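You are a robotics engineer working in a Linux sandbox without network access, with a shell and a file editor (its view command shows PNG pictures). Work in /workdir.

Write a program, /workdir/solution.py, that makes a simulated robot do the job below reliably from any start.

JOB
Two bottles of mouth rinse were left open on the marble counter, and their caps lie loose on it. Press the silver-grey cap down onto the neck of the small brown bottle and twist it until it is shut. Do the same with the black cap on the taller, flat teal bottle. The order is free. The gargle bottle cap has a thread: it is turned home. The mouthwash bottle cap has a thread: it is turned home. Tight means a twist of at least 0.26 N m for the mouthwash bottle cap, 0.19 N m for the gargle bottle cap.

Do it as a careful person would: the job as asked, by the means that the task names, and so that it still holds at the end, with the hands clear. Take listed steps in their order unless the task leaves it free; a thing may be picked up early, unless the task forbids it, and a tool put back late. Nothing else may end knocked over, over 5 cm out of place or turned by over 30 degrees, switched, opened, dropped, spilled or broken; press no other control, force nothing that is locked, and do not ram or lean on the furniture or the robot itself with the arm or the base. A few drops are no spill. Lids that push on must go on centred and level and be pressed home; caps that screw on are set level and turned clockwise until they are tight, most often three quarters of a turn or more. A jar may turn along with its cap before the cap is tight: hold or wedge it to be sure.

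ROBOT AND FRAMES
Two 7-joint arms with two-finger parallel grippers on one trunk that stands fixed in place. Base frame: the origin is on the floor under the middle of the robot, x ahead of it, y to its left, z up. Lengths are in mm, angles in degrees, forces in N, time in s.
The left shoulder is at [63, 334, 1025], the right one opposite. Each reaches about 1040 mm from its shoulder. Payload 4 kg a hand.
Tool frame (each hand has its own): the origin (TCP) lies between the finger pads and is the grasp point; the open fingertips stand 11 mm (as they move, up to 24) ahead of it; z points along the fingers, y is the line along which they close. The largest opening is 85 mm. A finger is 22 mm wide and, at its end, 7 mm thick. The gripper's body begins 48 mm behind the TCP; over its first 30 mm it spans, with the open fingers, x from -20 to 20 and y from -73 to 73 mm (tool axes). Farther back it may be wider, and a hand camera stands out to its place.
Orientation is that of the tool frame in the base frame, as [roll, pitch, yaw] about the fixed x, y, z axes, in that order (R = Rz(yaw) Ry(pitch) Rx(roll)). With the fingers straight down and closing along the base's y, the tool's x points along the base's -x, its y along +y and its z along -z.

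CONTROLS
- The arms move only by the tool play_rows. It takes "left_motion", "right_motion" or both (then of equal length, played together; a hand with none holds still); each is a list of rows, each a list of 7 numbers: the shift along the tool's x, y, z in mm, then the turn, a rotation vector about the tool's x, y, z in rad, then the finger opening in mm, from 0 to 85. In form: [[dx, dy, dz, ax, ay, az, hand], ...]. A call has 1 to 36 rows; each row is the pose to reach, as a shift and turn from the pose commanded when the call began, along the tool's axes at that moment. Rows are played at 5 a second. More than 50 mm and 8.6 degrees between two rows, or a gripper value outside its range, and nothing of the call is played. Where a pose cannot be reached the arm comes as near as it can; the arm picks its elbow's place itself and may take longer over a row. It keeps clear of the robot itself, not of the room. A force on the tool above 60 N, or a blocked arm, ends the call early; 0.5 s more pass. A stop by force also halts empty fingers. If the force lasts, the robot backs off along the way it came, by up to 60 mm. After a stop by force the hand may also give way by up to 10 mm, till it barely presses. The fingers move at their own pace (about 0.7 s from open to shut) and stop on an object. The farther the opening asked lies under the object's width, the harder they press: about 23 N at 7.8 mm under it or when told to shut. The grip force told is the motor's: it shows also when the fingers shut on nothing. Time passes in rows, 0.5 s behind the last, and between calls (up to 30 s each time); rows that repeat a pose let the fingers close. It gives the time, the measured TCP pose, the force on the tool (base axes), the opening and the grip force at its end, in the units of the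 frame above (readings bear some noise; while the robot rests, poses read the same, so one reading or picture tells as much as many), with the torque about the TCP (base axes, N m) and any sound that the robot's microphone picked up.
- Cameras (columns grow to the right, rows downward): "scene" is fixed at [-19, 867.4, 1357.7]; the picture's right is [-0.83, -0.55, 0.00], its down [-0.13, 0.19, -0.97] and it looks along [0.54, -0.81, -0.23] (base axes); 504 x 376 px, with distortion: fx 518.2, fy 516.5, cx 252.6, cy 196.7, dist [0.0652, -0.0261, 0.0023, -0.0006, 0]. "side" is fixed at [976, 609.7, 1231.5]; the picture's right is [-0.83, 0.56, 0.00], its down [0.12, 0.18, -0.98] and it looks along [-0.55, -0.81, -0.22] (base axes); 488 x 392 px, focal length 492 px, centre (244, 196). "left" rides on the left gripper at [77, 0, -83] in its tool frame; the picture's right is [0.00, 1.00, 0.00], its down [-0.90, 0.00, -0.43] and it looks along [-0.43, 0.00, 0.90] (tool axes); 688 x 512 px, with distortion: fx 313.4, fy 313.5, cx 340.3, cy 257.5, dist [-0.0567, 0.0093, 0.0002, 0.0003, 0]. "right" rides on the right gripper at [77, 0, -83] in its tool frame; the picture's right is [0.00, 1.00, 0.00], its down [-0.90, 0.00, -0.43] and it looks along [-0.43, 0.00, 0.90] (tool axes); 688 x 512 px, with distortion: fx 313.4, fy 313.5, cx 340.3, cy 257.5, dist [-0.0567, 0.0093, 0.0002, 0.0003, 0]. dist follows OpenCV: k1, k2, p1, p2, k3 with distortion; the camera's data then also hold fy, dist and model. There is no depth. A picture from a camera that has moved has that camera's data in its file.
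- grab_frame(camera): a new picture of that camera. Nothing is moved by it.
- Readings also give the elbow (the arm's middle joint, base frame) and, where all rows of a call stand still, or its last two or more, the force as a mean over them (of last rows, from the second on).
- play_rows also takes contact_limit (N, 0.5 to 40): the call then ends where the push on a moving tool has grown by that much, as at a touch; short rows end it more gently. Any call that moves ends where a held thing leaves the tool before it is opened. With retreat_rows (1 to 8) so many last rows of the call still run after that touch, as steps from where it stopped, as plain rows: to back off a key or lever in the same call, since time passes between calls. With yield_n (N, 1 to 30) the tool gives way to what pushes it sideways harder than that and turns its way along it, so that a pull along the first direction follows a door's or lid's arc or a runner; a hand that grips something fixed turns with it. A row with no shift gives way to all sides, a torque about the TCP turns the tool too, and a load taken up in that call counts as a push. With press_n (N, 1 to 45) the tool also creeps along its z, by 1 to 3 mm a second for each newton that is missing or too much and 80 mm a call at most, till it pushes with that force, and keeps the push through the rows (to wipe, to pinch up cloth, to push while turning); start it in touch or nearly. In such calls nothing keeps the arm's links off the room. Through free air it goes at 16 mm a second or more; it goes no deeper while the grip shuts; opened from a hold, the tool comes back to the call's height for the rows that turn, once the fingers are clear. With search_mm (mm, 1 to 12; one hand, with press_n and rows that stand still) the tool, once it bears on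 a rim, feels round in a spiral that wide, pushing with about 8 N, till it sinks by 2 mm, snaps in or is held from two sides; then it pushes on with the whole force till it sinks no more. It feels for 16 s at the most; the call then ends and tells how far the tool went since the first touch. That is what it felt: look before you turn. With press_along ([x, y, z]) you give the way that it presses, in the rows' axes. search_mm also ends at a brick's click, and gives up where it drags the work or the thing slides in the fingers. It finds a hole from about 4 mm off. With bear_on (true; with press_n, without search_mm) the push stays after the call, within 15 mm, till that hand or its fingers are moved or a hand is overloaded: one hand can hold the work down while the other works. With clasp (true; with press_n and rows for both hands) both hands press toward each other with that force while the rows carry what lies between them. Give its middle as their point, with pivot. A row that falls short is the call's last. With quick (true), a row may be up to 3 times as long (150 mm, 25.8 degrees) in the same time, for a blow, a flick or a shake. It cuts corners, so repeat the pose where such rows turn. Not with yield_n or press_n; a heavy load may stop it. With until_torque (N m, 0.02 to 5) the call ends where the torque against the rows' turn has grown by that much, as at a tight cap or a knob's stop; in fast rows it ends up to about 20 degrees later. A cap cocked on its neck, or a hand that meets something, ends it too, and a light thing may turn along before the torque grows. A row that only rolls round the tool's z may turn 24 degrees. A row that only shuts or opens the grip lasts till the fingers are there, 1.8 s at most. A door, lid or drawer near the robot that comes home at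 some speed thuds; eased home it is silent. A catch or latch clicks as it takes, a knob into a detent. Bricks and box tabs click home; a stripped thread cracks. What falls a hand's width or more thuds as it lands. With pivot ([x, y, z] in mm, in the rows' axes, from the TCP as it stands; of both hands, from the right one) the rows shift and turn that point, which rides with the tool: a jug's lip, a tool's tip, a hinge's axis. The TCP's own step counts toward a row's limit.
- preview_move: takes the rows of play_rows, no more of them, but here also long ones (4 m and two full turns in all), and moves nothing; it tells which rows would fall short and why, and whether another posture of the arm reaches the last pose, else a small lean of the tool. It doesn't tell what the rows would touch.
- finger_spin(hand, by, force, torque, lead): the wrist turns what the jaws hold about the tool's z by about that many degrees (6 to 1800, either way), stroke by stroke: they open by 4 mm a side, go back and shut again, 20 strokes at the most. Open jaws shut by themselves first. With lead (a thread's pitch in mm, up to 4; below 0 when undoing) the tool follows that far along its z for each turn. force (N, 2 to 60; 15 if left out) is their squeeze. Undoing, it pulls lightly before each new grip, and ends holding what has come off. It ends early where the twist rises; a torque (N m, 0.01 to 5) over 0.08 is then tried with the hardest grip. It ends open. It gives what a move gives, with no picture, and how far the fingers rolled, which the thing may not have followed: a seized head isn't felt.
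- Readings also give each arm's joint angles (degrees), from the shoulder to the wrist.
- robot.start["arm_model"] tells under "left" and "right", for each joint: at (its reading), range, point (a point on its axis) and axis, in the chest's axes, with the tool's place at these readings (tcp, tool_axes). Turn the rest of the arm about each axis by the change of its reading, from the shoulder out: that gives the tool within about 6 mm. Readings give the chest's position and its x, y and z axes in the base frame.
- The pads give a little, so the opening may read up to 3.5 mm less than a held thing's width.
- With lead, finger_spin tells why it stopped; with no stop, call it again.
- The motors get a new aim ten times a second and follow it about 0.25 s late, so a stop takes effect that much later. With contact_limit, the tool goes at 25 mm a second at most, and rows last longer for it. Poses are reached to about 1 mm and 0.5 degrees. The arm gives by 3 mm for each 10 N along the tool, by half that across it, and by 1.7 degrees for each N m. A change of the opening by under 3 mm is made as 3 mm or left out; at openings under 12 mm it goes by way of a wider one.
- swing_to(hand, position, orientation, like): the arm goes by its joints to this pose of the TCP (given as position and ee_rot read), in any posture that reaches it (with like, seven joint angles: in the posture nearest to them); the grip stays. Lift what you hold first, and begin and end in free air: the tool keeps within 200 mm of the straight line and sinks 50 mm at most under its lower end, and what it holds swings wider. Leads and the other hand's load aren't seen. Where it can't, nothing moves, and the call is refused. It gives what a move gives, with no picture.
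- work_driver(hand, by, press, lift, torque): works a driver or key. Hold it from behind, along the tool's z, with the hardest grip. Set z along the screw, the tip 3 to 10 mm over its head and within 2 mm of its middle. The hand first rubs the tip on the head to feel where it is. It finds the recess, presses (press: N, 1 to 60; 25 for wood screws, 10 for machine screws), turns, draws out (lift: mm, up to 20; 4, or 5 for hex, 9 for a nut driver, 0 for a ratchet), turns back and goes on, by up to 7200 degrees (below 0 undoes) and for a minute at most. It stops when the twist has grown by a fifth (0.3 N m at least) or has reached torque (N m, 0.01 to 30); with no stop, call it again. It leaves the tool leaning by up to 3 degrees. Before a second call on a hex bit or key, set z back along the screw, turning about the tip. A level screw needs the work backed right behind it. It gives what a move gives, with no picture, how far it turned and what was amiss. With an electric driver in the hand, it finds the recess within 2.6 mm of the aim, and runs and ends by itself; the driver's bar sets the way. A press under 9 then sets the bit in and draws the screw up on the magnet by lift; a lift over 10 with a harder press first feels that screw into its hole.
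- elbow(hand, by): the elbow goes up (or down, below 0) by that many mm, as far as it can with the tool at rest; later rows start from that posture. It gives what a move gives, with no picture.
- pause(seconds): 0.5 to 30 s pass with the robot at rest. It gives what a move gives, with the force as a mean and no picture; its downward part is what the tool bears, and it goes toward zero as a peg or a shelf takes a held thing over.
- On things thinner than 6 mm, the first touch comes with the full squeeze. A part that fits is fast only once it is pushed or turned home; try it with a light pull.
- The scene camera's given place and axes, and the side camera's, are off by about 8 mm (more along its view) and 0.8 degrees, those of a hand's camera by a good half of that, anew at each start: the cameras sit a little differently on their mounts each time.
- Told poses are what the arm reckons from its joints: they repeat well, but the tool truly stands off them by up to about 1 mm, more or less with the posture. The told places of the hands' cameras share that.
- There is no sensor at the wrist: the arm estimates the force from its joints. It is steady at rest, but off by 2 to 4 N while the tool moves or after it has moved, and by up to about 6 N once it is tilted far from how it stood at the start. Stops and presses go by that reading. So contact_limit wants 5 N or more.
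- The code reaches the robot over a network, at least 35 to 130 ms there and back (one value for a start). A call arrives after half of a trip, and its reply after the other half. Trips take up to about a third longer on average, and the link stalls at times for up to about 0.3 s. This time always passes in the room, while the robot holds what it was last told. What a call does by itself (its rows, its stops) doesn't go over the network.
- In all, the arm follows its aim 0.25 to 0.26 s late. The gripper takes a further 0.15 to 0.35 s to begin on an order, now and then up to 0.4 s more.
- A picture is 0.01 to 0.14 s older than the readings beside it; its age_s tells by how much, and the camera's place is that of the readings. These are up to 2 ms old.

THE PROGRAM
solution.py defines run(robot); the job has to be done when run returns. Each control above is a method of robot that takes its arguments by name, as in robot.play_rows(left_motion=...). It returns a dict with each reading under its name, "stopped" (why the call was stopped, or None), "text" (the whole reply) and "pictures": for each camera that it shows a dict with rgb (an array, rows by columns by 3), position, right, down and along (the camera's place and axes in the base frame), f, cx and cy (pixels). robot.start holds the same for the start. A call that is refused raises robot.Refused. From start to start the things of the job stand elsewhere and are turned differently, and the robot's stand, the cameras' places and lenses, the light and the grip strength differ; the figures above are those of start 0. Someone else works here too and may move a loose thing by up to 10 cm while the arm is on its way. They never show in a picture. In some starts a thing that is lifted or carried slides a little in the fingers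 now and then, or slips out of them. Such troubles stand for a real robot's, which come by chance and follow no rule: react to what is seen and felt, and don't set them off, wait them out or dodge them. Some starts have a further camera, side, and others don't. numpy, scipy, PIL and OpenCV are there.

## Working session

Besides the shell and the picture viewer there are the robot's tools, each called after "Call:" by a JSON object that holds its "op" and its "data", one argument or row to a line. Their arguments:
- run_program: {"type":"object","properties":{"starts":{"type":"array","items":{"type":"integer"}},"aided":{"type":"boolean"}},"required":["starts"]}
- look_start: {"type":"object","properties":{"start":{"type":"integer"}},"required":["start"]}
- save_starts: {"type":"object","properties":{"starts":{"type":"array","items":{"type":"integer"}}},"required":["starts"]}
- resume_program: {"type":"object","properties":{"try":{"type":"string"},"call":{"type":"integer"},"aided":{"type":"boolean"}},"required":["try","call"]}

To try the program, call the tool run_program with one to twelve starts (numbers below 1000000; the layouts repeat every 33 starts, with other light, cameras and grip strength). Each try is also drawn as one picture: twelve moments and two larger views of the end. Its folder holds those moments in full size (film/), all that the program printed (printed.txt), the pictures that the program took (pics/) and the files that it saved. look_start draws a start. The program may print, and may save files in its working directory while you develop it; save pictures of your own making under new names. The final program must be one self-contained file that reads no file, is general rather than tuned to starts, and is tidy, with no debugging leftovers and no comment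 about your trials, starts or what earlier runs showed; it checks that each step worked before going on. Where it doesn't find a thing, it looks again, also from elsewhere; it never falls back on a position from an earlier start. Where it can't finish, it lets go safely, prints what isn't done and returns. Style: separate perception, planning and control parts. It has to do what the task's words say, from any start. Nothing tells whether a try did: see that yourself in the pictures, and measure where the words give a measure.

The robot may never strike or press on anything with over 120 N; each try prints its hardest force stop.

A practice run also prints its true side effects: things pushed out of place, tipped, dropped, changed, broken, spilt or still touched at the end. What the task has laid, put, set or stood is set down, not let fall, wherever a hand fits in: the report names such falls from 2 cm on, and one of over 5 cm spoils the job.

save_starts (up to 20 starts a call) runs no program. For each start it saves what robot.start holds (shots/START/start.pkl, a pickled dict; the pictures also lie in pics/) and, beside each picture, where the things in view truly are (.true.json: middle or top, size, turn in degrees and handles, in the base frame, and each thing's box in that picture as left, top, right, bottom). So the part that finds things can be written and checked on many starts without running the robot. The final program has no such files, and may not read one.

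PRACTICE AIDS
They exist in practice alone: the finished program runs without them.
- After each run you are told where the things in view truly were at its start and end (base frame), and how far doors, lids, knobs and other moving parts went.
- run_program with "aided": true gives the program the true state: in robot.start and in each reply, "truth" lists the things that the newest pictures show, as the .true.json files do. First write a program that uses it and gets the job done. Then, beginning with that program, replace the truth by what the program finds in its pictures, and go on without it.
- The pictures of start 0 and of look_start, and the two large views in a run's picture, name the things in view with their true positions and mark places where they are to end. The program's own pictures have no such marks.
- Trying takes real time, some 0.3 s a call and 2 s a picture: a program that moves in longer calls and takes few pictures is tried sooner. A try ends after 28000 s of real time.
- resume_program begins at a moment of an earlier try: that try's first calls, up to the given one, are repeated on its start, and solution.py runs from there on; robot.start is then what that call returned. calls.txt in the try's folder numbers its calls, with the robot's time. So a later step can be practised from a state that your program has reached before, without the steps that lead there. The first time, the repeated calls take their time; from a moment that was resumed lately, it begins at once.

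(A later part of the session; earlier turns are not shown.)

```bash
cd /workdir && cat src/40_control.py; cat src/10_models.py
```

```text
# ======================================================================================
# Control: the arms, the fingers and the cameras
# ======================================================================================

TRAVEL, CAREFUL, GENTLE = 170.0, 90.0, 55.0      # mean speeds in mm/s
ROWS_PER_SECOND, MAX_ROWS = 5, 36
TOUCH, BUMP = 10.0, 14.0                         # contact limits in N
GIVE = 1.7                                       # degrees by which an arm gives for each N m


class Arm:
    """One arm with its hand. `readings` is shared by both arms and kept up to date by each."""

    def __init__(self, robot, hand, readings):
        self.robot, self.hand, self.readings = robot, hand, readings
        self.opening = WIDE_OPEN
        self.heading = 0.0

    def read(self, name):
        return np.array(self.readings[f"{self.hand}_{name}"], dtype=float)

    @property
    def position(self):
        return self.read("position")

    @property
    def axes(self):
        return Rotation.from_euler("xyz", self.read("ee_rot"), degrees=True).as_matrix()

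    @property
    def pose(self):
        _, y, z = self.axes.T
        heading = self.heading + wrap(bearing(np.cross(UP, y)) - self.heading)
        return make_pose(self.position, heading, np.degrees(np.arctan2(-z[2], z @ level(heading))))

    @property
    def width(self):
        return float(self.read("gripper_width"))

    @property
    def strain(self):
        """The torque about the upright on the resting hand, but for an offset. It is told by how
        far the arm gives, which is steadier than the arm's own estimate."""
        return self.pose[3] / GIVE

    def call(self, control, **arguments):
        try:
            reply = getattr(self.robot, control)(**arguments)
        except self.robot.Refused as refusal:
            raise Trouble(f"the {self.hand} arm refused a move: {refusal}") from refusal
        self.readings.update(reply)
        return reply

    def play(self, steps, **options):
        """Plays rows, given as shift and turn in the tool's axes; the fingers keep their order."""
        rows = [[*map(float, step), float(self.opening)] for step in steps]
        return self.call("play_rows", **{f"{self.hand}_motion": rows}, **options)

    def swing(self, pose):
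        """Goes by the joints, through free air, into the posture that has the elbow up. Where the
        arm finds no way, it tries once more from a little higher."""
        if path_length([self.pose, pose]) < 10.0:
            return
        angles = Rotation.from_matrix(tool_axes(pose)).as_euler("xyz", degrees=True)
        aim = dict(hand=self.hand, position=pose[:3].tolist(), orientation=angles.tolist(),
                   like=[0.0, 10.0, 0.0, 100.0, 0.0, 50.0 if pose[4] > 30.0 else -45.0, 0.0])
        try:
            self.call("swing_to", **aim)
        except Trouble:
            self.steer(shifted(self.pose, 25.0 * UP))
            self.call("swing_to", **aim)
        self.heading = pose[3]
        self.expect(pose)

    def steer(self, pose, speed=GENTLE, **options):
        """Moves straight to a pose, easing in and out. Returns why it stopped early, or None."""
        start, position, axes = self.pose, self.position, self.axes
        change = pose - start
        seconds = max(np.linalg.norm(change[:3]) / speed, np.linalg.norm(change[3:]) / min(0.3 * speed, 25.0))
        count = int(np.ceil(seconds * ROWS_PER_SECOND)) + 1
        if count > MAX_ROWS:
            return self.steer(start + change / 2, speed, **options) or self.steer(pose, speed, **options)
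        shares = np.arange(1, count + 1) / count
        poses = start + (shares ** 2 * (3 - 2 * shares))[:, None] * change
        turns = Rotation.from_matrix(axes.T @ tool_axes(poses)).as_rotvec()
        reply = self.play(np.hstack([(poses[:, :3] - position) @ axes, turns]), **options)
        self.heading = (start[3] + pose[3]) / 2
        return reply["stopped"]

    def move(self, pose, speed=GENTLE, **options):
        """Moves straight to a pose, and makes up for it if the arm's aim lay off, as after a press."""
        for _ in range(2):
            stopped = self.steer(pose, speed, **options)
            if stopped:
                raise Trouble(f"the {self.hand} hand was {stopped}")
            if np.linalg.norm(pose[:3] - self.position) < 2.5:
                break
        self.expect(pose)

    def follow(self, path, speed, **options):
        for pose in path:
            if path_length([self.pose, pose]) > 1.5:
                self.move(pose, speed, **options)

    def roll(self, angle, pivot=np.zeros(3), **options):
        """Turns about the tool's z through a point of the tool frame, clockwise for a hand that
        points down."""
        count = int(np.ceil(abs(angle) / 8.0))
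        turns = Rotation.from_euler("z", np.linspace(0, angle, count + 1)[1:, None], degrees=True)
        stopped = self.play(np.hstack([pivot - turns.apply(pivot), turns.as_rotvec()]), **options)["stopped"]
        if stopped:
            raise Trouble(f"the {self.hand} hand was {stopped}")

    def press(self, force, seconds):
        self.play([np.zeros(6)] * round(seconds * ROWS_PER_SECOND), press_n=force)

    def wait(self, seconds):
        self.call("pause", seconds=seconds)

    def expect(self, pose):
        miss = pose - self.pose
        if np.linalg.norm(miss[:3]) > 9.0 or np.linalg.norm(miss[3:]) > 4.0:
            raise Trouble(f"the {self.hand} hand fell short of its aim by {np.linalg.norm(miss[:3]):.0f} mm")

    def set_fingers(self, opening):
        self.opening = opening
        self.play([np.zeros(6)])

    def holds(self, shape):
        """Whether the fingers are shut on something of this width; a flat thing may be askew in them."""
        return self.opening < shape.width and -5.0 < self.width - shape.width < (11.0 if shape.is_flat else 4.0)

    def grip(self, shape):
        self.set_fingers(0.0)
        if abs(self.width - shape.width) > 2.0:
            self.wait(1.0)
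        if not self.holds(shape):
            raise Trouble(f"the fingers shut to {self.width:.0f} mm, which isn't the {shape.name}")

    def picture(self):
        """A picture from the hand at rest, with the tool's position and axes and the opening."""
        self.wait(0.5)
        reply = self.robot.grab_frame(camera=self.hand)
        return reply["pictures"][self.hand], self.position, self.axes, self.width

"""Screws the loose caps onto the gargle bottle and the mouthwash bottle.

One hand takes a bottle by its body, stands it near the front of the counter, where a hand
that points down can reach it, and holds it there. The other hand fetches the cap, centres it
over the neck as the holding hand's camera sees it, presses it on and turns it tight. The
bottle then goes back to its place.

Parts: models, perception, planning, control, and the job itself. Units: mm, degrees, N, N m.
"""
import itertools
from dataclasses import dataclass, field, replace
from functools import cached_property, lru_cache

import cv2
import numpy as np
from scipy import ndimage, optimize
from scipy.spatial.transform import Rotation

# ======================================================================================
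# Models: the robot, the things of the job, and what is known of the counter
# ======================================================================================

LEFT, RIGHT = "left", "right"
HANDS = (LEFT, RIGHT)
OTHER = {LEFT: RIGHT, RIGHT: LEFT}
SIDE = {LEFT: 1.0, RIGHT: -1.0}
SHOULDER = {hand: np.array([63.0, 334.0 * SIDE[hand], 1025.0]) for hand in HANDS}
UPPER_ARM, FOREARM, WRIST_TO_TCP = 421.0, 314.0, 310.0
WIDE_OPEN = 85.0
UP = np.array([0.0, 0.0, 1.0])


class Trouble(Exception):
    """A step did not work out; the text says what was seen or felt."""


def wrap(angle, period=360.0):
    return (angle + period / 2) % period - period / 2


def unit(vectors):
    return vectors / np.maximum(np.linalg.norm(vectors, axis=-1, keepdims=True), 1e-9)


def level(heading):
    """The horizontal unit vector with this heading."""
    angle = np.radians(heading)
    return np.stack([np.cos(angle), np.sin(angle), np.zeros_like(angle)], axis=-1)


def bearing(vectors):
    return np.degrees(np.arctan2(vectors[..., 1], vectors[..., 0]))


def make_pose(point, heading, pitch):
    """A tool pose: the TCP, then where the fingers point. The camera is on the upper side."""
    return np.array([*point, heading, pitch], dtype=float)


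def shifted(pose, shift):
    return pose + np.array([*shift, 0.0, 0.0])


def tool_axes(poses):
    """The tool's x, y and z axes as the columns of a matrix, for one pose or many."""
    ahead, pitch = level(poses[..., 3]), np.radians(poses[..., 4:5])
    z = ahead * np.cos(pitch) - UP * np.sin(pitch)
    x = ahead * np.sin(pitch) + UP * np.cos(pitch)
    return np.stack([x, np.cross(z, x), z], axis=-1)


@lru_cache(maxsize=None)
def hand_boxes(opening):
    """Boxes around the parts of a hand in its tool frame, as (box, low or high corner, xyz)."""
    half = opening / 2
    tip = 11 + 12.5 * np.sqrt(1 - (opening / WIDE_OPEN) ** 2)
    finger = [((-11, half, -27), (11, half + 8, tip)),
              ((-14, half, -38), (14, half + 18, -20)),
              ((-20, half - 6, -50), (20, 73, -34))]
    mirrored = [((a[0], -b[1], a[2]), (b[0], -a[1], b[2])) for a, b in finger]
    body = [((-20, -73, -95), (20, 73, -48)),
            ((-36, -38, -150), (36, 38, -95)),
            ((-57, -18, -122), (-20, 18, -85)),
            ((36, -25, -125), (97, 25, -84)),
            ((0, -45, -165), (80, 45, -141)),
            ((-44, -44, -355), (44, 44, -150))]
    return np.array(finger + mirrored + body, dtype=float)


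@lru_cache(maxsize=None)
def hand_points(opening):
    """Points on the faces of the hand's boxes."""
    points = []
    for low, high in hand_boxes(opening):
        spacing = max(14.0, min(high - low) / 3)
        ticks = [np.linspace(a, b, int(np.ceil((b - a) / spacing)) + 1) for a, b in zip(low, high)]
        grid = np.stack(np.meshgrid(*ticks), axis=-1).reshape(-1, 3)
        points.append(grid[((grid == low) | (grid == high)).any(axis=1)])
    return np.vstack(points)


@dataclass(frozen=True)
class Shape:
    """An upright thing, by its sections: (height, half length, half width) from the foot up."""
    name: str
    sections: tuple

    @property
    def height(self):
        return self.sections[-1][0]

    @property
    def width(self):
        return 2 * self.sections[0][2]

    @property
    def is_flat(self):
        return self.sections[0][1] > self.sections[0][2]

    def halves(self, heights):
        levels, lengths, widths = np.transpose(self.sections)
        return np.interp(heights, levels, lengths), np.interp(heights, levels, widths)


GARGLE = Shape("gargle bottle", (
    (0, 27, 27), (82, 27, 27), (108, 16.5, 16.5), (108.1, 13, 13), (124, 13, 13)))
MOUTHWASH = Shape("mouthwash bottle", (
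    (0, 40, 21), (157, 40, 21), (190, 16.5, 16.5), (190.1, 13, 13), (206.5, 13, 13)))
GREY_CAP = Shape("gargle bottle cap", ((0, 17, 17), (20, 17, 17)))
BLACK_CAP = Shape("mouthwash bottle cap", ((0, 17, 17), (20, 17, 17)))
CAPS = (GREY_CAP, BLACK_CAP)
CAP_RADIUS, CAP_HEIGHT = 17.0, 20.0


@dataclass(frozen=True)
class Job:
    """`holds` are the ways to hold the bottle for capping, as (pitch, height of the grip, how far
    the axis lies ahead of the TCP): all but level, or the camera is in the capping hand's way."""
    bottle: Shape
    cap: Shape
    holds: tuple
    tight: float


JOBS = (Job(GARGLE, GREY_CAP, holds=((10.0, 56.0, 8.0), (4.0, 69.0, 7.0)), tight=0.19),
        Job(MOUTHWASH, BLACK_CAP, holds=((10.0, 133.0, 9.0), (3.0, 146.0, 9.0)), tight=0.26))
CAP_OF = {job.bottle: job.cap for job in JOBS}


@dataclass(frozen=True, eq=False)
class Thing:
    """A shape that stands somewhere: the middle of its foot, and the heading of its length, or
    that of its axis if it is a cap that is lying on its side."""
    shape: Shape
    foot: np.ndarray
    yaw: float = 0.0
    capped: bool = False
    lying: bool = False

    @property
    def has_heading(self):
        return self.shape.is_flat or self.lying

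    def envelope(self, heights):
        """Half length and half width, with room for a cap on the neck."""
        return np.maximum(self.shape.halves(heights), CAP_RADIUS + 3.0 * self.lying)

    @property
    def top(self):
        if self.shape in CAPS:
            return self.shape.width if self.lying else self.shape.height
        return self.shape.height + 4.0

    @property
    def seated_cap(self):
        """A bottle's cap as it sits on it, with its rim at the neck's foot."""
        return Thing(CAP_OF[self.shape], self.foot + self.shape.sections[-3][0] * UP)

    def distance(self, points):
        local = points - self.foot
        along, across = local @ level(self.yaw), local @ level(self.yaw + 90.0)
        length, width = self.envelope(local[..., 2])
        beside = np.hypot(np.maximum(np.abs(along) - (length - width), 0), across) - width
        above = local[..., 2] - self.top
        return np.where(above > 0, np.hypot(np.maximum(beside, 0), above), beside)

    def points(self):
        """Points on the envelope."""
        heights = np.linspace(0, self.top, int(self.top / 20) + 1)[:, None, None]
        length, width = self.envelope(heights)
        turns = np.arange(15.0, 360.0, 30.0)
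        ends = np.sign(np.cos(np.radians(turns)))[:, None] * level(self.yaw)
        around = level(turns + self.yaw) * width + ends * (length - width)
        return (self.foot + around + heights * UP).reshape(-1, 3)


class Clutter:
    """Whatever else stands on the counter, as heights over a grid."""
    CELL = 6.0
    LAYERS = 56

    def __init__(self, corner, heights):
        self.corner, self.heights = np.asarray(corner, dtype=float), heights

    @cached_property
    def field(self):
        free = (np.arange(self.LAYERS) + 0.5) * self.CELL > self.heights[..., None]
        free[-1] = False
        return (ndimage.distance_transform_edt(free).astype(np.float32) - 0.5) * self.CELL

    def distance(self, points):
        cells = np.floor((points - self.corner) / self.CELL).astype(int)
        inside = np.clip(cells, 0, np.array(self.field.shape) - 1)
        beyond = np.linalg.norm(cells - inside, axis=-1) * self.CELL
        return np.hypot(np.maximum(self.field[tuple(np.moveaxis(inside, -1, 0))], 0), beyond)


@dataclass(frozen=True, eq=False)
class World:
    """The counter's top and front edge, the clutter, the things of the job by their shape, and
    the grip poses that haven't worked out."""
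    top: float
    edge: float
    clutter: Clutter
    things: dict = field(default_factory=dict)
    failed: tuple = ()

    def with_thing(self, thing):
        return replace(self, things={**self.things, thing.shape: thing})

    def without(self, shape):
        return replace(self, things={s: t for s, t in self.things.items() if s != shape})

    def levelled(self, top):
        """The same world, with a better measure of the counter's height."""
        return replace(self, top=top, things={shape: replace(thing, foot=np.append(thing.foot[:2], top))
                                              for shape, thing in self.things.items()})
```

```bash
cd /workdir && cat src/30_planning.py
```

```text
# ======================================================================================
# Planning: which hand takes what from where, and along which paths
# ======================================================================================

MARGINS = (14.0, 5.0)      # room kept around the hand: the first that can be had
LEAST_MARGIN = 2.5         # what is left of it once a plan is under way
ROOMY = 35.0               # more room than this is no better
LIFT = 14.0                # things are carried low, so that one that slips doesn't fall far
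CLIMB = 18.0               # a bottle rises on its way, so that one that has slid down doesn't drag
CAP_OPENING = 62.0
CAP_GRIP_HEIGHT, CAP_GRIP_LEAD = 12.0, 14.0
CAP_BELOW_TCP = CAP_GRIP_HEIGHT + CAP_GRIP_LEAD
HOVER_GAP = 7.0
STROKE = 104.0             # the capping hand's turn, half of it to either side of the holder's heading
# Ways to take a thing, as (pitch, height of the grip, how far its axis lies ahead of the TCP).
CAP_WAYS = [(90.0, CAP_GRIP_HEIGHT, CAP_GRIP_LEAD), (72.0, 14.5, CAP_GRIP_LEAD), (55.0, 16.5, CAP_GRIP_LEAD)]
LYING_WAYS = [(90.0, CAP_RADIUS, 10.0), (72.0, CAP_RADIUS, 12.0), (55.0, CAP_RADIUS, 14.0)]
BOTTLE_WAYS = {GARGLE: [(20.0, 60.0, 6.0), (40.0, 66.0, 10.0), (55.0, 68.0, 16.0)],
               MOUTHWASH: [(15.0, 140.0, 10.0), (32.0, 140.0, 16.0), (45.0, 142.0, 20.0)]}
STEEP, SHALLOW = 106.0, 28.0      # the pitches between which a hand tips a cap over
TWISTS = (0.0, -8.0, 8.0, -15.0, 15.0, -21.0, 21.0)    # the jaws square a flat bottle up


def rest_pose(hand):
    """Well to the side, where the other arm can't reach."""
    return make_pose((440.0, 470.0 * SIDE[hand], 1200.0), 20.0 * SIDE[hand], 50.0)


def start_pose(hand, pitch):
    """Where a reach begins: a level hand needs its wrist bent the other way than at rest."""
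    if pitch > 30.0:
        return make_pose((500.0, 320.0 * SIDE[hand], 1180.0), 0.0, 50.0)
    return make_pose((620.0, 270.0 * SIDE[hand], 1170.0), -15.0 * SIDE[hand], 10.0)


def survey_poses(hand, elsewhere):
    """Three poses from which a hand overlooks the counter, out of two such sets."""
    usual = [(540, 150, 1135, -10, 40), (640, 110, 1150, 0, 65), (660, 290, 1150, -60, 50)]
    others = [(520, 60, 1150, 12, 48), (590, 200, 1170, -25, 62), (690, 230, 1145, -35, 55)]
    return np.array(others if elsewhere else usual) * (1, SIDE[hand], 1, SIDE[hand], 1)


def arm_span(hand, poses):
    """From the shoulder to the wrist."""
    return poses[..., :3] - WRIST_TO_TCP * tool_axes(poses)[..., 2] - SHOULDER[hand]


def in_reach(hand, poses, spare=0.0):
    """Whether the arm has these poses within its length and its wrist's range, elbow up."""
    span = arm_span(hand, poses)
    length, outward = np.linalg.norm(span, axis=-1, keepdims=True), unit(span)
    cosine = np.clip((length ** 2 + FOREARM ** 2 - UPPER_ARM ** 2) / (2 * length * FOREARM), -1, 1)
    forearm = outward * cosine - unit(UP - outward * outward[..., 2:]) * np.sqrt(1 - cosine ** 2)
    bend = np.degrees(np.arccos(np.clip((forearm * tool_axes(poses)[..., 2]).sum(-1), -1, 1)))
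    twist = np.abs(poses[..., 3] - bearing(span))
    return (length[..., 0] > 270) & (length[..., 0] < 727 - spare) & (bend < 113) & (twist < 150)


def sample(path, step=15.0):
    """Poses along a path, so that no part of the hand moves much more than a step between two."""
    poses = [path[0][None]]
    for a, b in zip(path, path[1:]):
        travel = np.linalg.norm((b - a)[:3]) + 3.0 * np.linalg.norm((b - a)[3:])
        poses.append(np.linspace(a, b, int(travel / step) + 2)[1:])
    return np.vstack(poses)


def path_length(path):
    return sum(np.linalg.norm((b - a) * (1, 1, 1, 2, 2)) for a, b in zip(path, path[1:]))


class Space:
    """The room that one hand has. It may come close to the thing `near`; `load` is what it
    carries, as points in the tool frame; `partner` is the other hand's pose and opening."""

    def __init__(self, world, hand, opening, near=None, load=None, partner=None):
        self.world, self.hand, self.near, self.partner = world, hand, near, partner
        self.own = len(hand_points(opening))
        self.points = hand_points(opening) if load is None else np.vstack([hand_points(opening), load])

    def room(self, poses):
        """The least gap around the hand for each pose; below zero where the pose won't do."""
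        gaps = np.full(len(poses), -1.0)
        reached = np.flatnonzero(in_reach(self.hand, poses))
        for part in np.array_split(reached, len(reached) // 100 + 1) if len(reached) else ():
            gaps[part] = self.gaps(poses[part])
        return gaps

    def along(self, path):
        poses = sample(path)
        if not in_reach(self.hand, poses).all():
            return -1.0
        coarse = self.gaps(poses[::4]).min()
        return coarse if coarse < LEAST_MARGIN else self.gaps(poses).min()

    def placed(self, poses):
        return self.points @ np.swapaxes(tool_axes(poses), 1, 2) + poses[:, None, :3]

    def gaps(self, poses):
        points = self.placed(poses)
        own = points[:, :self.own]
        gaps = np.minimum(self.world.clutter.distance(points).min(axis=1), ROOMY)
        fouled = ((own[..., 0] > self.world.edge - 10) & (own[..., 2] < self.world.top + 2.5)).any(axis=1)
        for shape, thing in self.world.things.items():
            if shape == self.near:
                fouled |= thing.distance(own).min(axis=1) < 2.5
            else:
                gaps = np.minimum(gaps, thing.distance(points).min(axis=1))
        if self.partner is not None:
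            pose, opening = self.partner
            local = (points - pose[:3]) @ tool_axes(pose)
            lows, highs = np.swapaxes(hand_boxes(opening), 0, 1)
            close = ((local > lows.min(0) - ROOMY) & (local < highs.max(0) + ROOMY)).all(axis=-1)
            outside = np.maximum(np.maximum(lows - local[close][:, None], local[close][:, None] - highs), 0)
            np.minimum.at(gaps, np.nonzero(close)[0], np.linalg.norm(outside, axis=-1).min(axis=1) - 4.0)
        return np.where(fouled, -1.0, gaps)


@dataclass(frozen=True, eq=False)
class Grasp:
    """A way to take a thing: the path runs from the start pose over `above` and the stand-off
    to the grip. `twist` is the turn that the closing jaws give to a flat bottle."""
    hand: str
    thing: Thing
    opening: float
    path: list
    twist: float = 0.0
    cost: float = 0.0

    @property
    def grip(self):
        return self.path[-1]

    @property
    def load(self):
        """Points on the held thing in the tool frame, whether the jaws square it up or not."""
        held = [replace(self.thing, yaw=self.thing.yaw + twist).points() for twist in {0.0, self.twist}]
        return (np.vstack(held) - self.grip[:3]) @ tool_axes(self.grip)

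    def pose_at(self, foot, heading):
        """The hand's pose with the held thing standing on `foot`."""
        offset = Rotation.from_euler("z", heading - self.grip[3], degrees=True).apply(
            self.grip[:3] - self.thing.foot)
        return make_pose((*(foot + offset)[:2], self.grip[2]), heading, self.grip[4])

    def lowered(self, pose):
        """This pose of the hand, at the height where the held thing stands."""
        return shifted(pose, (self.grip[2] - pose[2]) * UP)

    def thing_at(self, pose):
        """The held thing, with the hand at this pose."""
        turn = pose[3] - self.grip[3]
        offset = Rotation.from_euler("z", turn, degrees=True).apply(self.thing.foot - self.grip[:3])
        return replace(self.thing, foot=pose[:3] + offset, yaw=self.thing.yaw + self.twist + turn)

    def aimed_at(self, seen):
        """The same grasp, of the thing as it is seen now."""
        grip = self.pose_at(seen.foot, self.grip[3] + seen.yaw - self.thing.yaw)
        return replace(self, thing=seen, path=[*self.path[:-1], shifted(grip, (seen.foot - self.thing.foot) * UP)])

    def carrying(self, world, partner=None):
        shape = self.thing.shape
        return Space(world.without(shape), self.hand, shape.width, load=self.load, partner=partner)


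def grip_pose(thing, heading, pitch, height, lead):
    """The pose that has the thing's axis, at this height, `lead` ahead of the TCP."""
    pose = make_pose(thing.foot + height * UP, heading, pitch)
    return shifted(pose, -lead * tool_axes(pose)[:, 2])


def tipping_pose(cap, heading, pitch, height):
    """The pose that has the middle of a cap between the fingertips, at this height."""
    return grip_pose(cap, heading, pitch, height, 18.0)


def way_down(space, pose, margin):
    """A free path from the start pose to this one, from above, or None."""
    start = start_pose(space.hand, pose[4])
    homeward = level(bearing(SHOULDER[space.hand] - pose[:3]))
    for pull, height in itertools.product((0, 60, 120, 180), (290, 220, 150)):
        above = shifted(pose, pull * homeward + max(space.world.top + height - pose[2], 0) * UP)
        if space.along([above, pose]) >= margin and space.along([start, above]) >= margin:
            return [start, above, pose]
    return None


def way_in(space, grip, margin):
    """A free path from the start pose over a stand-off to a grip pose, with its room, or None."""
    back = -tool_axes(grip)[:, 2]
    offs = [(45, 0)] if space.near in CAPS else [(85, 10), (55, 60), (10, 115)]
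    for behind, over in offs:
        stand_off = shifted(grip, behind * back + over * UP)
        room = space.along([stand_off, grip])
        path = room >= margin and way_down(space, stand_off, min(room, margin + 8))
        if path:
            return [*path, grip], room
    return None


def way_out(space, pose, between_fingers):
    """A path back to the start pose, as free as can be had."""
    for margin in (*MARGINS, 0.0):
        if between_fingers:
            path = (way_in(space, pose, margin) or [None])[0]
        else:
            path = way_down(space, pose, margin)
        if path:
            return path[::-1]
    back = shifted(pose, -(30.0 if between_fingers else 0.0) * tool_axes(pose)[:, 2])
    homeward = level(bearing(SHOULDER[space.hand] - pose[:3]))
    above = shifted(back, 90 * homeward * (pose[4] > 60) + max(space.world.top + 270 - back[2], 0) * UP)
    return [pose, back, above, start_pose(space.hand, pose[4])]


def grasps(world, hand, shape, ways, margin, partner=None, facing=None):
    """Grasps of a thing, best first. `ways` lists (pitch, grip height, lead); `facing` is the
    heading liked best, by default the one straight out from the shoulder."""
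    thing = world.things[shape]
    outward = bearing(thing.foot - SHOULDER[hand])
    if thing.has_heading:
        headings = [(wrap(thing.yaw + end + twist), twist) for end in (0, 180) for twist in TWISTS]
    else:
        headings = [(outward + turn, 0.0) for turn in range(-120, 121, 10)]
    opening = CAP_OPENING if shape in CAPS else WIDE_OPEN
    space = Space(world, hand, opening, near=shape, partner=partner)
    options = [(grip_pose(thing, heading, *way), twist, 6.0 * rank)
               for rank, way in enumerate(ways) for heading, twist in headings]
    rooms = space.room(np.array([pose for pose, _, _ in options]))
    liked = outward if facing is None else facing
    failures = [sum(path_length([pose, failed]) < 30.0 for failed in world.failed) for pose, _, _ in options]
    costs = [0.15 * abs(pose[3] - liked) + 0.6 * abs(twist) + extra + 20.0 * failed - room
             for (pose, twist, extra), room, failed in zip(options, rooms, failures)]
    usable = [index for index in np.argsort(costs) if rooms[index] >= margin and failures[index] < 2]
    for index in usable[:12]:
        found = way_in(space, options[index][0], margin)
        if found:
            path, room = found
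            yield Grasp(hand, thing, opening, path, options[index][1],
                        costs[index] + rooms[index] - room)


@dataclass(frozen=True, eq=False)
class Move:
    """Take a thing with `grasp`, lift it, carry it through the poses of `path` and set it down."""
    grasp: Grasp
    path: list
    lift: float

    @property
    def end(self):
        return shifted(self.path[-1], -self.lift * UP)

    def poses_from(self, grip):
        """The path for a grip that isn't quite the planned one."""
        poses = [grip, *self.path[1:]]
        runs = np.array([path_length(poses[:count + 1]) for count in range(len(poses))])
        climb = 0.0 if self.grasp.thing.shape in CAPS else CLIMB
        heights = grip[2] + self.lift + climb * runs / max(runs[-1], 4 * CLIMB)
        return [shifted(pose, (height - pose[2]) * UP) for pose, height in zip(poses, heights)]


def plan_carry(world, grasp, end, margin, detours=True):
    """A move low over the counter, to a pose that has the held thing standing, or None."""
    space = grasp.carrying(world)
    for lift in (LIFT, LIFT + CAP_HEIGHT + 2):
        a, b = shifted(grasp.grip, lift * UP), shifted(end, lift * UP)
        if space.along([a, b]) >= margin:
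            return Move(grasp, [a, b], lift)
        if not detours:
            return None
        vias = np.array([make_pose(a[:3] + reach * level(turn), heading, a[4])
                         for reach in (40, 80, 130, 190) for turn in np.arange(0.0, 360.0, 22.5)
                         for heading in {a[3], (a[3] + b[3]) / 2, b[3]}])
        vias = vias[[grasp.thing_at(via).foot[0] > world.edge + 30 for via in vias]]
        vias = vias[space.room(vias) >= margin]
        for via in sorted(vias, key=lambda via: path_length([a, via, b]))[:40]:
            if space.along([a, via]) >= margin and space.along([via, b]) >= margin:
                return Move(grasp, [a, via, b], lift)
    return None


def hover_pose(bottle, heading):
    """Where the capping hand has the cap just over the neck."""
    return make_pose(bottle.foot + (bottle.shape.height + HOVER_GAP + CAP_BELOW_TCP) * UP, heading, 90.0)


def can_pick(hand, cap):
    pick = grip_pose(cap, 0.0, 90.0, CAP_GRIP_HEIGHT, CAP_GRIP_LEAD)
    return in_reach(hand, shifted(pick, 45 * UP), spare=3.0)


def plan_fetch(world, job, holder, hold, margin):
    """The capping hand's grasp of the cap and its path to the held bottle's neck, or None.
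    It arrives with its fingers to the left and right of the cap as the holder's camera sees it."""
    capper, partner = OTHER[holder], (hold, job.bottle.width)
    hover = hover_pose(world.things[job.bottle], hold[3])
    closing_in = Space(world.without(job.cap), capper, job.cap.width, job.bottle, partner=partner)
    for grasp in itertools.islice(grasps(world, capper, job.cap, CAP_WAYS[:1], margin, partner, hold[3]), 2):
        space = grasp.carrying(world, partner)
        lifted = shifted(grasp.grip, LIFT * UP)
        vias = np.array([make_pose(hover[:3] + reach * level(turn), heading, 90.0)
                         for reach in (70, 100, 130) for turn in np.arange(0.0, 360.0, 20.0)
                         for heading in (hover[3], lifted[3])])
        vias = vias[vias[:, 0] > world.edge + 15]
        vias = vias[space.room(vias) >= margin]
        for via in sorted(vias, key=lambda via: path_length([lifted, via, hover]))[:16]:
            if space.along([lifted, via]) >= margin and closing_in.along([via, hover]) >= margin:
                return grasp, [lifted, via, hover]
    return None


def plan_regrip(world, job, holder, hold):
    """The capping hand's grasp of a cap that already sits on the held bottle's neck."""
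    bottle = world.things[job.bottle]
    space = Space(world, OTHER[holder], CAP_OPENING, job.bottle, partner=(hold, job.bottle.width))
    grip = grip_pose(bottle.seated_cap, hold[3], *CAP_WAYS[0])
    for margin in MARGINS:
        path = way_down(space, shifted(hover_pose(bottle, hold[3]), 8 * UP), margin)
        if path:
            return Grasp(OTHER[holder], bottle.seated_cap, CAP_OPENING, [*path, grip])
    raise Trouble(f"there is no room to reach the {job.cap.name} on its bottle")


def stations(world, job, grasp, margin):
    """Poses in which this grasp holds the bottle where the other hand can cap it, with costs."""
    capper = OTHER[grasp.hand]
    rest = world.without(job.bottle).without(job.cap)
    turning = Space(rest, capper, CAP_OPENING)
    found = []
    for inset, y in itertools.product((36, 46, 58, 75, 100), np.arange(-260.0, 261.0, 20.0)):
        bottle = Thing(job.bottle, np.array([world.edge + inset, y, world.top]))
        hover = hover_pose(bottle, 0.0)
        if not in_reach(capper, hover, spare=5.0):
            continue
        sweep = np.array([shifted(hover_pose(bottle, turn), -25 * UP) for turn in range(-150, 151, 30)])
        room = turning.gaps(sweep).min()
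        if room < margin:
            continue
        strain = max(np.linalg.norm(arm_span(capper, hover)) - 695, 0)
        for heading in -SIDE[grasp.hand] * np.arange(-10.0, 91.0, 10.0):
            pose = grasp.pose_at(bottle.foot, heading)
            turns = np.array([hover_pose(bottle, heading + way * STROKE / 2) for way in (-1, 1)])
            if in_reach(capper, turns).all() and grasp.thing_at(pose).points()[:, 0].min() > world.edge + 5:
                found.append((pose, 0.1 * path_length([grasp.grip, pose]) + 0.6 * max(70 - inset, 0)
                              + 0.5 * strain - 0.5 * room))
    if not found:
        return []
    rooms = grasp.carrying(world).room(np.array([pose for pose, _ in found]))
    ranked = [(pose, cost - room) for (pose, cost), room in zip(found, rooms) if room >= margin]
    return [pose for pose, _ in sorted(ranked, key=lambda station: station[1])]


def spread(poses, count, apart):
    """The first poses of a list that aren't much like an earlier one."""
    chosen = []
    for pose in poses:
        if len(chosen) < count and all(path_length([pose, other]) >= apart for other in chosen):
            chosen.append(pose)
    return chosen


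def plan_holds(world, job, holder, margin):
    """Moves by which this hand brings the bottle to a station, best first. If the world has the
    cap in it, the other hand must be able to fetch that, too."""
    cap = world.things.get(job.cap)
    if cap and not can_pick(OTHER[holder], cap):
        return
    for grasp in itertools.islice(grasps(world, holder, job.bottle, job.holds, margin), 2):
        options = [hold for hold in stations(world, job, grasp, margin)
                   if not cap or grasp.thing_at(hold).distance(cap.foot) > 55]
        blocked = []
        for hold in spread(options, 16, apart=25.0):
            if not cap or plan_fetch(world.with_thing(grasp.thing_at(hold)), job, holder, hold, margin):
                move = plan_carry(world, grasp, hold, margin, detours=False)
                if move:
                    yield move
                else:
                    blocked.append(hold)
        yield from filter(None, (plan_carry(world, grasp, hold, margin) for hold in blocked[:4]))


def plan_shift(world, shape, places, margin, headings, accept=None):
    """How one hand takes a thing to one of these places (the earlier the better) and leaves it
    there. `headings` gives a grasp's possible headings at the end; `accept` judges the result."""
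    for way in (CAP_WAYS if shape in CAPS else BOTTLE_WAYS[shape]) if places else ():
        options = [grasp for hand in HANDS
                   for grasp in itertools.islice(grasps(world, hand, shape, [way], margin), 3)]
        for grasp in sorted(options, key=lambda grasp: grasp.cost):
            ends = np.array([grasp.pose_at(place, heading) for place in places for heading in headings(grasp)])
            ends = ends[Space(world.without(shape), grasp.hand, grasp.opening, load=grasp.load).room(ends) >= margin]
            for end in spread(ends, 4, apart=45.0 if accept else 8.0):
                after = world.with_thing(grasp.thing_at(end))
                can_leave = way_in(Space(after, grasp.hand, grasp.opening, near=shape), end, margin)
                move = can_leave and plan_carry(world, grasp, end, margin)
                if move and (accept is None or accept(after)):
                    return move
    return None


def free_places(world, shape, insets, apart):
    """Places near the counter's edge and away from the other things, the nearest first."""
    places = [np.array([world.edge + inset, y, world.top])
              for inset in insets for y in np.arange(-330.0, 331.0, 30.0)]
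    places = [place for place in places if world.clutter.distance(place + 15 * UP) > 50 and all(
        other.distance(place) > apart for other in world.without(shape).things.values())]
    return sorted(places, key=lambda place: np.linalg.norm(place - world.things[shape].foot))


def plan_cap_shift(world, job, holder, margin):
    """How the cap gets to where it is out of the bottle's way, and can be fetched during the hold."""
    caps = [Thing(job.cap, place) for place in free_places(world, job.cap, (42, 62, 90, 120), 65)
            if can_pick(OTHER[holder], Thing(job.cap, place + (8, 0, 0)))]
    for hold in itertools.islice(plan_holds(world.without(job.cap), job, holder, margin), 16):
        swept = hold.grasp.carrying(world).placed(sample([*hold.grasp.path[2:], *hold.path], 30.0))
        held = hold.grasp.thing_at(hold.end)
        places = (cap.foot for cap in caps
                  if held.distance(cap.foot) > 70 and cap.distance(swept).min() > margin + 6
                  and plan_fetch(world.with_thing(held).with_thing(cap), job, holder, hold.end, margin + 3))
        move = plan_shift(world, job.cap, list(itertools.islice(places, 3)), margin,
                          lambda grasp: (grasp.grip[3], -30.0 * SIDE[grasp.hand]))
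        if move:
            return move
    return None


def plan_start(world, job, holder, margin):
    """With the bottle where it is: the move to a station or, failing that, the cap's move that
    clears the way to one. None if there is neither."""
    for hand in (holder, OTHER[holder]):
        for move in plan_holds(world, job, hand, margin):
            return move
    return plan_cap_shift(world, job, holder, margin) if job.cap in world.things else None


def plan_job(world, job):
    """The next move for a bottle that isn't shut yet, and whether it is the one for capping.
    Otherwise it puts the cap or the bottle where capping becomes possible."""
    bottle, cap = world.things.get(job.bottle), world.things.get(job.cap)
    if not bottle or not (cap or bottle.capped):
        raise Trouble(f"the {(job.cap if bottle else job.bottle).name} doesn't show")
    holder = max(HANDS, key=lambda hand: np.linalg.norm((cap or bottle).foot - SHOULDER[hand]))
    for margin in MARGINS:
        move = plan_start(world, job, holder, margin)
        if move:
            return move, move.grasp.thing is bottle
        move = plan_shift(world, job.bottle, free_places(world, job.bottle, (90, 125, 160), 80), margin,
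                          lambda grasp: (-10.0 * SIDE[holder], -30.0 * SIDE[grasp.hand]),
                          lambda after: plan_start(after, job, holder, margin))
        if move:
            return move, False
    raise Trouble(f"there is no room to take the {job.bottle.name} and its cap")


def plan_return(world, home):
    """The move that takes a bottle back to where it stood, or right next to that."""
    for margin, (reach, slack) in itertools.product(MARGINS, ((0, 0), (12, 10), (28, 18))):
        places = [home.foot] + [home.foot + reach * level(turn) for turn in np.arange(0.0, 360.0, 45.0) if reach]

        def headings(grasp):
            heading = grasp.grip[3] + wrap(home.yaw - grasp.thing.yaw - grasp.twist)
            return sorted({heading, heading - slack, heading + slack}, key=lambda h: abs(h - heading))

        move = plan_shift(world, home.shape, places, margin, headings)
        if move:
            return move
    raise Trouble(f"there is no room to put the {home.shape.name} back")


def plan_tipping(world, shape):
    """The move that brings a cap to a place and heading where the hand can tip it, or None. The
    hand points across the arm there, so that the wrist doesn't come to lie straight on the way."""
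    cap = world.things[shape]
    places = [cap.foot] * bool(cap.foot[0] > world.edge + 32) + free_places(world, shape, (36, 60, 90), 60)
    for margin, way, hand in itertools.product(MARGINS, LYING_WAYS if cap.lying else CAP_WAYS, HANDS):
        space = Space(world.without(shape), hand, CAP_OPENING, near=shape)
        for grasp in itertools.islice(grasps(world, hand, shape, [way], margin), 2):
            for place, turn in itertools.product(places, (-60, 60, -40, 40, -80, 80, -100, 100)):
                end = grasp.pose_at(place, bearing(place - SHOULDER[hand]) + turn)
                sweep = [tipping_pose(grasp.thing_at(end), end[3], pitch, CAP_RADIUS) for pitch in (STEEP, SHALLOW)]
                can_tip = space.along([end, *sweep]) >= margin and way_in(space, end, margin)
                move = can_tip and plan_carry(world, grasp, end, margin, detours=False)
                if move:
                    return move
    return None
```

```bash
cd /workdir && cat src/20_perception.py | sed -n 1,330p
```

```text
# ======================================================================================
# Perception: the hand cameras' true mounts, the counter, the things and the clutter
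# ======================================================================================

FINEST_BLUR = 0.8      # in pixels


def blur(image, sigma):
    return cv2.GaussianBlur(image, (0, 0), sigma)


def lookup(image, pixels):
    """The image's values at pixels, which may have any leading shape."""
    flat = np.ascontiguousarray(pixels, dtype=np.float32).reshape(-1, 2)
    padded = np.vstack([flat, np.zeros((1024 - len(flat) % 1024, 2), np.float32)]).reshape(-1, 1024, 2)
    values = cv2.remap(image, padded, None, cv2.INTER_LINEAR, borderMode=cv2.BORDER_CONSTANT)
    return values.reshape(-1, *image.shape[2:])[:len(flat)].reshape(*pixels.shape[:-1], *image.shape[2:])


def ramp(values, zero, one):
    return np.clip((values - zero) / (one - zero), 0, 1)


def grid_of(*ticks):
    return np.stack(np.meshgrid(*ticks, indexing="ij"), axis=-1)


class Camera:
    """A lens at a place; the columns of `axes` are the picture's right, down and along."""

    def __init__(self, picture, position, axes):
        self.position, self.axes = position, axes
        self.focal = np.array([picture["f"], picture.get("fy", picture["f"])], dtype=float)
        self.centre = np.array([picture["cx"], picture["cy"]], dtype=float)
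        self.distortion = np.array(picture.get("dist", np.zeros(5)), dtype=float)

    def flatten(self, points):
        """Points on the plane one unit ahead of the lens, kept within a wide cone."""
        local = (points - self.position) @ self.axes
        return np.clip(local[..., :2] / np.maximum(local[..., 2:], 1e-3), -2.5, 2.5)

    def project(self, points):
        flat = self.flatten(points)
        x, y = flat[..., 0], flat[..., 1]
        k1, k2, p1, p2, k3 = self.distortion
        r2 = np.minimum(x * x + y * y, 2.6)
        radial = 1 + r2 * (k1 + r2 * (k2 + r2 * k3))
        bent = np.stack([x * radial + 2 * p1 * x * y + p2 * (r2 + 2 * x * x),
                         y * radial + 2 * p2 * x * y + p1 * (r2 + 2 * y * y)], axis=-1)
        return bent * self.focal + self.centre

    def bearings(self, pixels):
        """Unit rays through pixels, in the camera's axes."""
        flat = ((pixels - self.centre) / self.focal).reshape(-1, 1, 2)
        flat = cv2.undistortPoints(flat, np.eye(3), self.distortion).reshape(-1, 2)
        return unit(np.column_stack([flat, np.ones(len(flat))]))


class View:
    """A picture from a hand, with the tool's place and the fingers' opening at that time."""

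    def __init__(self, hand, picture, position, axes, opening):
        self.hand, self.picture, self.opening = hand, picture, opening
        self.tool_position, self.tool_axes = position, axes
        self.rgb = np.ascontiguousarray(picture["rgb"])
        told = Rotation.from_matrix(np.column_stack([picture[key] for key in ("right", "down", "along")]))
        self.told_mount = axes.T @ (np.asarray(picture["position"]) - position), axes.T @ told.as_matrix()
        self.mount(*self.told_mount)

    def mount(self, position, axes):
        """Places the camera by its mount, given in the tool frame."""
        self.camera = Camera(self.picture, self.tool_position + self.tool_axes @ position, self.tool_axes @ axes)
        self.open_sight = np.ones(self.rgb.shape[:2], np.float32)
        for low, high in hand_boxes(round(min(self.opening, WIDE_OPEN)))[:7]:
            corners = grid_of(*np.linspace(low, high, 5).T) @ self.tool_axes.T + self.tool_position
            self.cover(self.open_sight, corners, 3)

    def cover(self, mask, points, border):
        """Clears a mask where a convex thing shows, with a border in pixels."""
        points = points.reshape(-1, 3)
        points = points[(points - self.camera.position) @ self.camera.axes[:, 2] > 5]
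        if len(points):
            hull = cv2.convexHull(np.round(self.camera.project(points)).astype(np.int32))
            cv2.fillConvexPoly(mask, hull, 0)
            cv2.polylines(mask, [hull], True, 0, 2 * border + 1)

    def sees(self, points):
        return lookup(self.open_sight, self.camera.project(points)) > 0.99

    def balance(self, white):
        """Sets up brightness and tint, relative to the counter's colour."""
        logs = np.log((blur(self.rgb.astype(np.float32), 0.8) + 8) / np.float32(white + 8))
        self.bright = np.exp(logs.mean(axis=2))
        self.red, self.blue = logs[..., 0] - logs[..., 1], logs[..., 2] - logs[..., 1]
        self._shape, self._tint, self._slopes = None, None, {}

    def tint(self, shape):
        """How much each pixel has of a shape's colour. What is derived is kept for one shape at a time."""
        if shape != self._shape:
            self._shape, self._tint, self._slopes = shape, LOOKS[shape].tint(self).astype(np.float32), {}
        return self._tint

    def steps(self, points, normals, shape, sigma):
        """The steps of three shades and of a shape's tint across an edge, at its points."""
        tint, stride = self.tint(shape), round(sigma / FINEST_BLUR)
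        if sigma not in self._slopes:
            shades = [self.bright, 2 * self.bright * self.red, 2 * self.bright * self.blue, tint]
            smooth = blur(np.dstack(shades), sigma)
            self._slopes[sigma] = [
                cv2.Sobel(smooth, cv2.CV_32F, *order, scale=np.hypot(sigma, 1.0) * 2.5 / 8)[::stride, ::stride].copy()
                for order in ((1, 0), (0, 1))]
        pixels = self.camera.project(points) / stride
        across, down = (lookup(slope, pixels) for slope in self._slopes[sigma])
        return across * normals[:, :1] + down * normals[:, 1:]

    def sharpness(self, points, normals, shape, sigma):
        """How well an edge shows, from 0 to 1: a faint edge all along beats a few strong bits."""
        steps = np.linalg.norm(self.steps(points, normals, shape, sigma)[..., :3], axis=-1)
        return (steps / (steps + 0.1)).sum(axis=-1) / (len(normals) + 20)


# ---- calibration ----

def pad_edges():
    """Points on the edges of the open finger pads (tool frame), and the ways to their dark sides."""
    lines = [((-11, 42.5, -20), (-11, 42.5, 5), (1, 0, 0), 12),
             ((-6, 42.5, 11.7), (6, 42.5, 11.7), (0, 0, -1), 6),
             ((11, 43.8, -23), (11, 43.8, 4), (0, -1, 0), 12),
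             ((10.3, 43.4, 9.6), (10.3, 47.5, 9.6), (0, 0, -1), 6)]
    points, alongs, darks = (np.vstack(part) for part in zip(*[
        (np.linspace(a, b, count), np.tile(np.subtract(b, a), (count, 1)), np.tile(dark, (count, 1)))
        for a, b, dark, count in lines]))
    return [np.vstack([part, part * (1, -1, 1)]) for part in (points, alongs, darks)]


def find_pad_edges(views):
    """Where one hand's pictures show the pads' edges: tool points, pixels and edge normals."""
    view = views[0]
    camera = Camera(view.picture, *view.told_mount)
    grey = np.mean([v.rgb.mean(axis=2) for v in views], axis=0)
    points, alongs, darks = pad_edges()
    tangents = unit(camera.project(points + 0.05 * alongs) - camera.project(points))
    normals = tangents[:, ::-1] * (1, -1)
    normals *= np.sign(((camera.project(points) - camera.project(points + darks)) * normals).sum(axis=1))[:, None]

    def rise(image, pixels, reach):
        return lookup(image, pixels + reach * normals) - lookup(image, pixels - reach * normals)

    shift = np.zeros(3)
    for span, sigma in ((18.0, 3.0), (3.0, 1.2), (0.7, 0.7)):
        shifts = shift + grid_of(*[np.linspace(-span, span, 19)] * 3).reshape(-1, 3) @ camera.axes.T
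        rises = rise(blur(np.log(grey + 8), sigma), camera.project(points + shifts[:, None]), sigma)
        shift = shifts[np.minimum(rises, 0.6).sum(axis=1).argmax()]
    offsets = np.linspace(-2.5, 2.5, 51)[:, None, None]
    pixels = camera.project(points + shift) + offsets * normals
    best = rise(blur(grey, 0.7), pixels, 0.7).argmax(axis=0)
    return points, pixels[best, np.arange(len(points))], normals


def match_features(views):
    """Pairs of rays to the same spot, as (first view, second view, rays in the one, in the other)."""
    sift, found = cv2.SIFT_create(2000, contrastThreshold=0.012), []
    for view in views:
        grey = cv2.createCLAHE(2.0, (4, 4)).apply(blur(view.rgb.mean(axis=2), 0.7).astype(np.uint8))
        keys, marks = sift.detectAndCompute(grey, cv2.erode(view.open_sight, np.ones((41, 41))).astype(np.uint8))
        found.append((view.camera.bearings(np.array([key.pt for key in keys])), marks))
    pairs = []
    for a, b in itertools.combinations(range(len(views)), 2):
        matches = [(best.queryIdx, best.trainIdx)
                   for best, second in cv2.BFMatcher().knnMatch(found[a][1], found[b][1], 2)
                   if best.distance < 0.8 * second.distance]
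        if matches:
            first, second = np.transpose(matches)
            pairs.append((views[a], views[b], found[a][0][first], found[b][0][second]))
    return pairs


def ray_misses(a, b, rays_a, rays_b):
    """By how many pixels pairs of rays from two cameras fail to meet."""
    rays_a, rays_b, base = rays_a @ a.axes.T, rays_b @ b.axes.T, unit(b.position - a.position)
    spread_ = np.hypot(*(np.linalg.norm(np.cross(base, rays), axis=1) for rays in (rays_a, rays_b)))
    return a.focal[0] * (np.cross(rays_a, rays_b) @ base) / spread_


def calibrate(views):
    """The cameras' true mounts, from the finger pads and from spots that several pictures share,
    and the points in the room that these spots are."""
    by_hand = {hand: [view for view in views if view.hand == hand] for hand in HANDS}
    pads = {hand: find_pad_edges(by_hand[hand]) for hand in HANDS}
    pairs = []
    for a, b, rays_a, rays_b in match_features(views):
        near = np.abs(ray_misses(a.camera, b.camera, rays_a, rays_b)) < 14
        pairs.append((a, b, rays_a[near], rays_b[near]))

    def mounts_of(errors):
        return {hand: (by_hand[hand][0].told_mount[0] + error[:3],
                       by_hand[hand][0].told_mount[1] @ Rotation.from_rotvec(error[3:], degrees=True).as_matrix())
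                for hand, error in zip(HANDS, errors.reshape(2, 6))}

    def misses(errors):
        mounts = mounts_of(errors)
        cameras = {view: Camera(view.picture, view.tool_position + view.tool_axes @ mounts[view.hand][0],
                                view.tool_axes @ mounts[view.hand][1]) for view in views}
        parts = [ray_misses(cameras[a], cameras[b], *rays) for a, b, *rays in pairs]
        for hand, (points, pixels, normals) in pads.items():
            shown = Camera(by_hand[hand][0].picture, *mounts[hand]).project(points)
            parts.append(np.tile(((shown - pixels) * normals).sum(axis=1), 2))
        return np.concatenate([*parts, errors * np.tile([0.03] * 3 + [0.4] * 3, 2)])

    errors = np.zeros(12)
    for scale in (10.0, 2.0, 0.5):
        errors = optimize.least_squares(misses, errors, loss="cauchy", f_scale=scale).x
    mounts = mounts_of(errors)
    for view in views:
        view.mount(*mounts[view.hand])
    spots = []
    for a, b, rays_a, rays_b in pairs:
        met = np.abs(ray_misses(a.camera, b.camera, rays_a, rays_b)) < 1
        rays_a, rays_b = rays_a[met] @ a.camera.axes.T, rays_b[met] @ b.camera.axes.T
        normal = np.cross(rays_a, rays_b)
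        depths = (np.cross(b.camera.position - a.camera.position, rays_b) * normal).sum(1) / (normal ** 2).sum(1)
        spots.append((a.camera.position + depths[:, None] * rays_a)[np.linalg.norm(normal, axis=1) > 0.25])
    return mounts, np.vstack(spots)


# ---- the counter ----

def find_counter(views, spots):
    """The height of the counter's top and the x of its front edge."""
    heights = spots[(spots[:, 2] > 600) & (spots[:, 2] < 1050), 2]
    if len(heights) < 40:
        raise Trouble("the counter doesn't show")
    top = heights[(np.abs(heights[:, None] - heights) < 2.5).sum(axis=1).argmax()]
    top = np.median(heights[np.abs(heights - top) < 4])
    xs = np.arange(380.0, 720.0, 2.0)
    plane = grid_of(xs, np.arange(-300.0, 301.0, 10.0), [top])[:, :, 0]
    rises = np.zeros(len(xs))
    for view in views:
        grey = blur(np.log(view.rgb.mean(axis=2) + 8), 1.0)
        ahead, behind = (plane + (side, 0, 0) for side in (4, -4))
        rise = lookup(grey, view.camera.project(ahead)) - lookup(grey, view.camera.project(behind))
        rises += (np.clip(rise, -0.3, 0.3) * view.sees(ahead) * view.sees(behind)).sum(axis=1)
    return float(top), float(xs[ndimage.gaussian_filter1d(rises, 1.5).argmax()])


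def counter_colour(views, top, edge):
    plane = grid_of(edge + np.arange(15.0, 300.0, 8.0), np.arange(-280.0, 281.0, 8.0), [top]).reshape(-1, 3)
    return np.median(np.vstack([lookup(view.rgb.astype(np.float32), view.camera.project(plane[view.sees(plane)]))
                                for view in views]), axis=0)


# ---- the things ----

@dataclass(frozen=True)
class Look:
    """How a shape shows: `parts` are convex, given by sections like the shape's own, `patch` is
    a part that has the thing's colour all over, `tint` tells how much each pixel has of it, and
    `telling` is the colour support that tells the thing from all else on the counter."""
    parts: tuple
    patch: tuple
    tint: object
    telling: float
    overlaid: bool = False      # whether one part's outline shows within another's


def neutral(view, most):
    """Grey and black look bluish beside the warm marble."""
    cool = blur(view.blue - view.red, 1.0)
    return ramp(cool, 0.025, 0.055) * ramp(cool, most + 0.06, most)


CAP_SIDE = ((0, 16.7, 16.7), (18.6, 16.7, 16.7), (20, 15.2, 15.2))
CAP_FACE = ((19, 16.4, 16.4),)
GARGLE_BODY = ((1, 26.5, 26.5), (83, 26.5, 26.5), (108.2, 16.9, 16.9))
GARGLE_NECK = ((108.2, 12.5, 12.5), (124, 12.5, 12.5))
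MOUTHWASH_BODY = ((0, 38.8, 20.6), (159, 38.8, 20.6), (189.5, 19.3, 9.7))
MOUTHWASH_NECK = ((188.8, 12.9, 12.9), (206, 12.9, 12.9))
LIQUID = ((99, 38.2, 20.1),)
SQUARENESS = 2.5       # of the flat bottle's section; an ellipse has 2
LOOKS = {
    GARGLE: Look((GARGLE_BODY, GARGLE_NECK), GARGLE_BODY[1:],
                 lambda view: ramp(view.bright, 0.55, 0.4) * ramp(view.red - view.blue, 0.08, 0.2), 0.16),
    MOUTHWASH: Look((MOUTHWASH_BODY, MOUTHWASH_NECK, LIQUID), LIQUID,
                    lambda view: ramp(-view.red, 0.2, 0.55) * ramp(view.blue, 0.06, 0.0), 0.16, overlaid=True),
    GREY_CAP: Look((CAP_SIDE, CAP_FACE), CAP_SIDE,
                   lambda view: neutral(view, 0.12) * ramp(view.bright, 0.28, 0.4) * ramp(view.bright, 1.35, 1.2),
                   0.47, overlaid=True),
    BLACK_CAP: Look((CAP_SIDE,), CAP_SIDE,
                    lambda view: ramp(view.bright, 0.65, 0.4) * ramp(np.hypot(view.red, view.blue), 0.17, 0.11),
                    0.45)}


def parts_of(thing):
    """The parts that show: on a capped bottle, the cap in place of the neck."""
    parts = LOOKS[thing.shape].parts
    if not thing.capped:
        return parts[:1] if thing.lying else parts
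    body, neck, *others = parts
    return body, tuple((neck[0][0] + height, *halves) for height, *halves in CAP_SIDE), *others


def solid(thing, sections):
    """Points round the sections of a part."""
    heights, lengths, widths = np.transpose(sections)[..., None]
    power = np.where(lengths > widths, 2 / SQUARENESS, 1.0)
    turns = np.radians(np.arange(0.0, 360.0, 4.0))
    along, across = (np.sign(wave(turns)) * np.abs(wave(turns)) ** power for wave in (np.cos, np.sin))
    local = np.stack(np.broadcast_arrays(lengths * along, widths * across, heights), axis=-1).reshape(-1, 3)
    if thing.lying:
        local = local[:, ::-1] + (-CAP_HEIGHT / 2, 0.0, CAP_RADIUS)
    return thing.foot + local @ np.array([level(thing.yaw), level(thing.yaw + 90.0), UP])


def contour(camera, points):
    """Evenly spaced points on a convex part's outline, and their outward normals in the picture."""
    flat = camera.flatten(points)
    hull = cv2.convexHull(flat.astype(np.float32), returnPoints=False)[:, 0]
    hull = np.append(hull, hull[0])
    run = np.append(0, np.cumsum(np.linalg.norm(np.diff(flat[hull], axis=0), axis=1)))
    count = int(np.clip(run[-1] * camera.focal[0] / 3, 40, 130))
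    marks = np.linspace(0, run[-1], count, endpoint=False)
    here, ahead = (np.column_stack([np.interp(marks + lead, run, axis) for axis in points[hull].T])
                   for lead in (0.0, 1e-4))
    return here, unit(camera.project(ahead) - camera.project(here))[:, ::-1] * (1, -1)


def outline(view, thing, parts):
    """The edges of a thing's parts that a view shows: points and normals."""
    camera, found = view.camera, []
```

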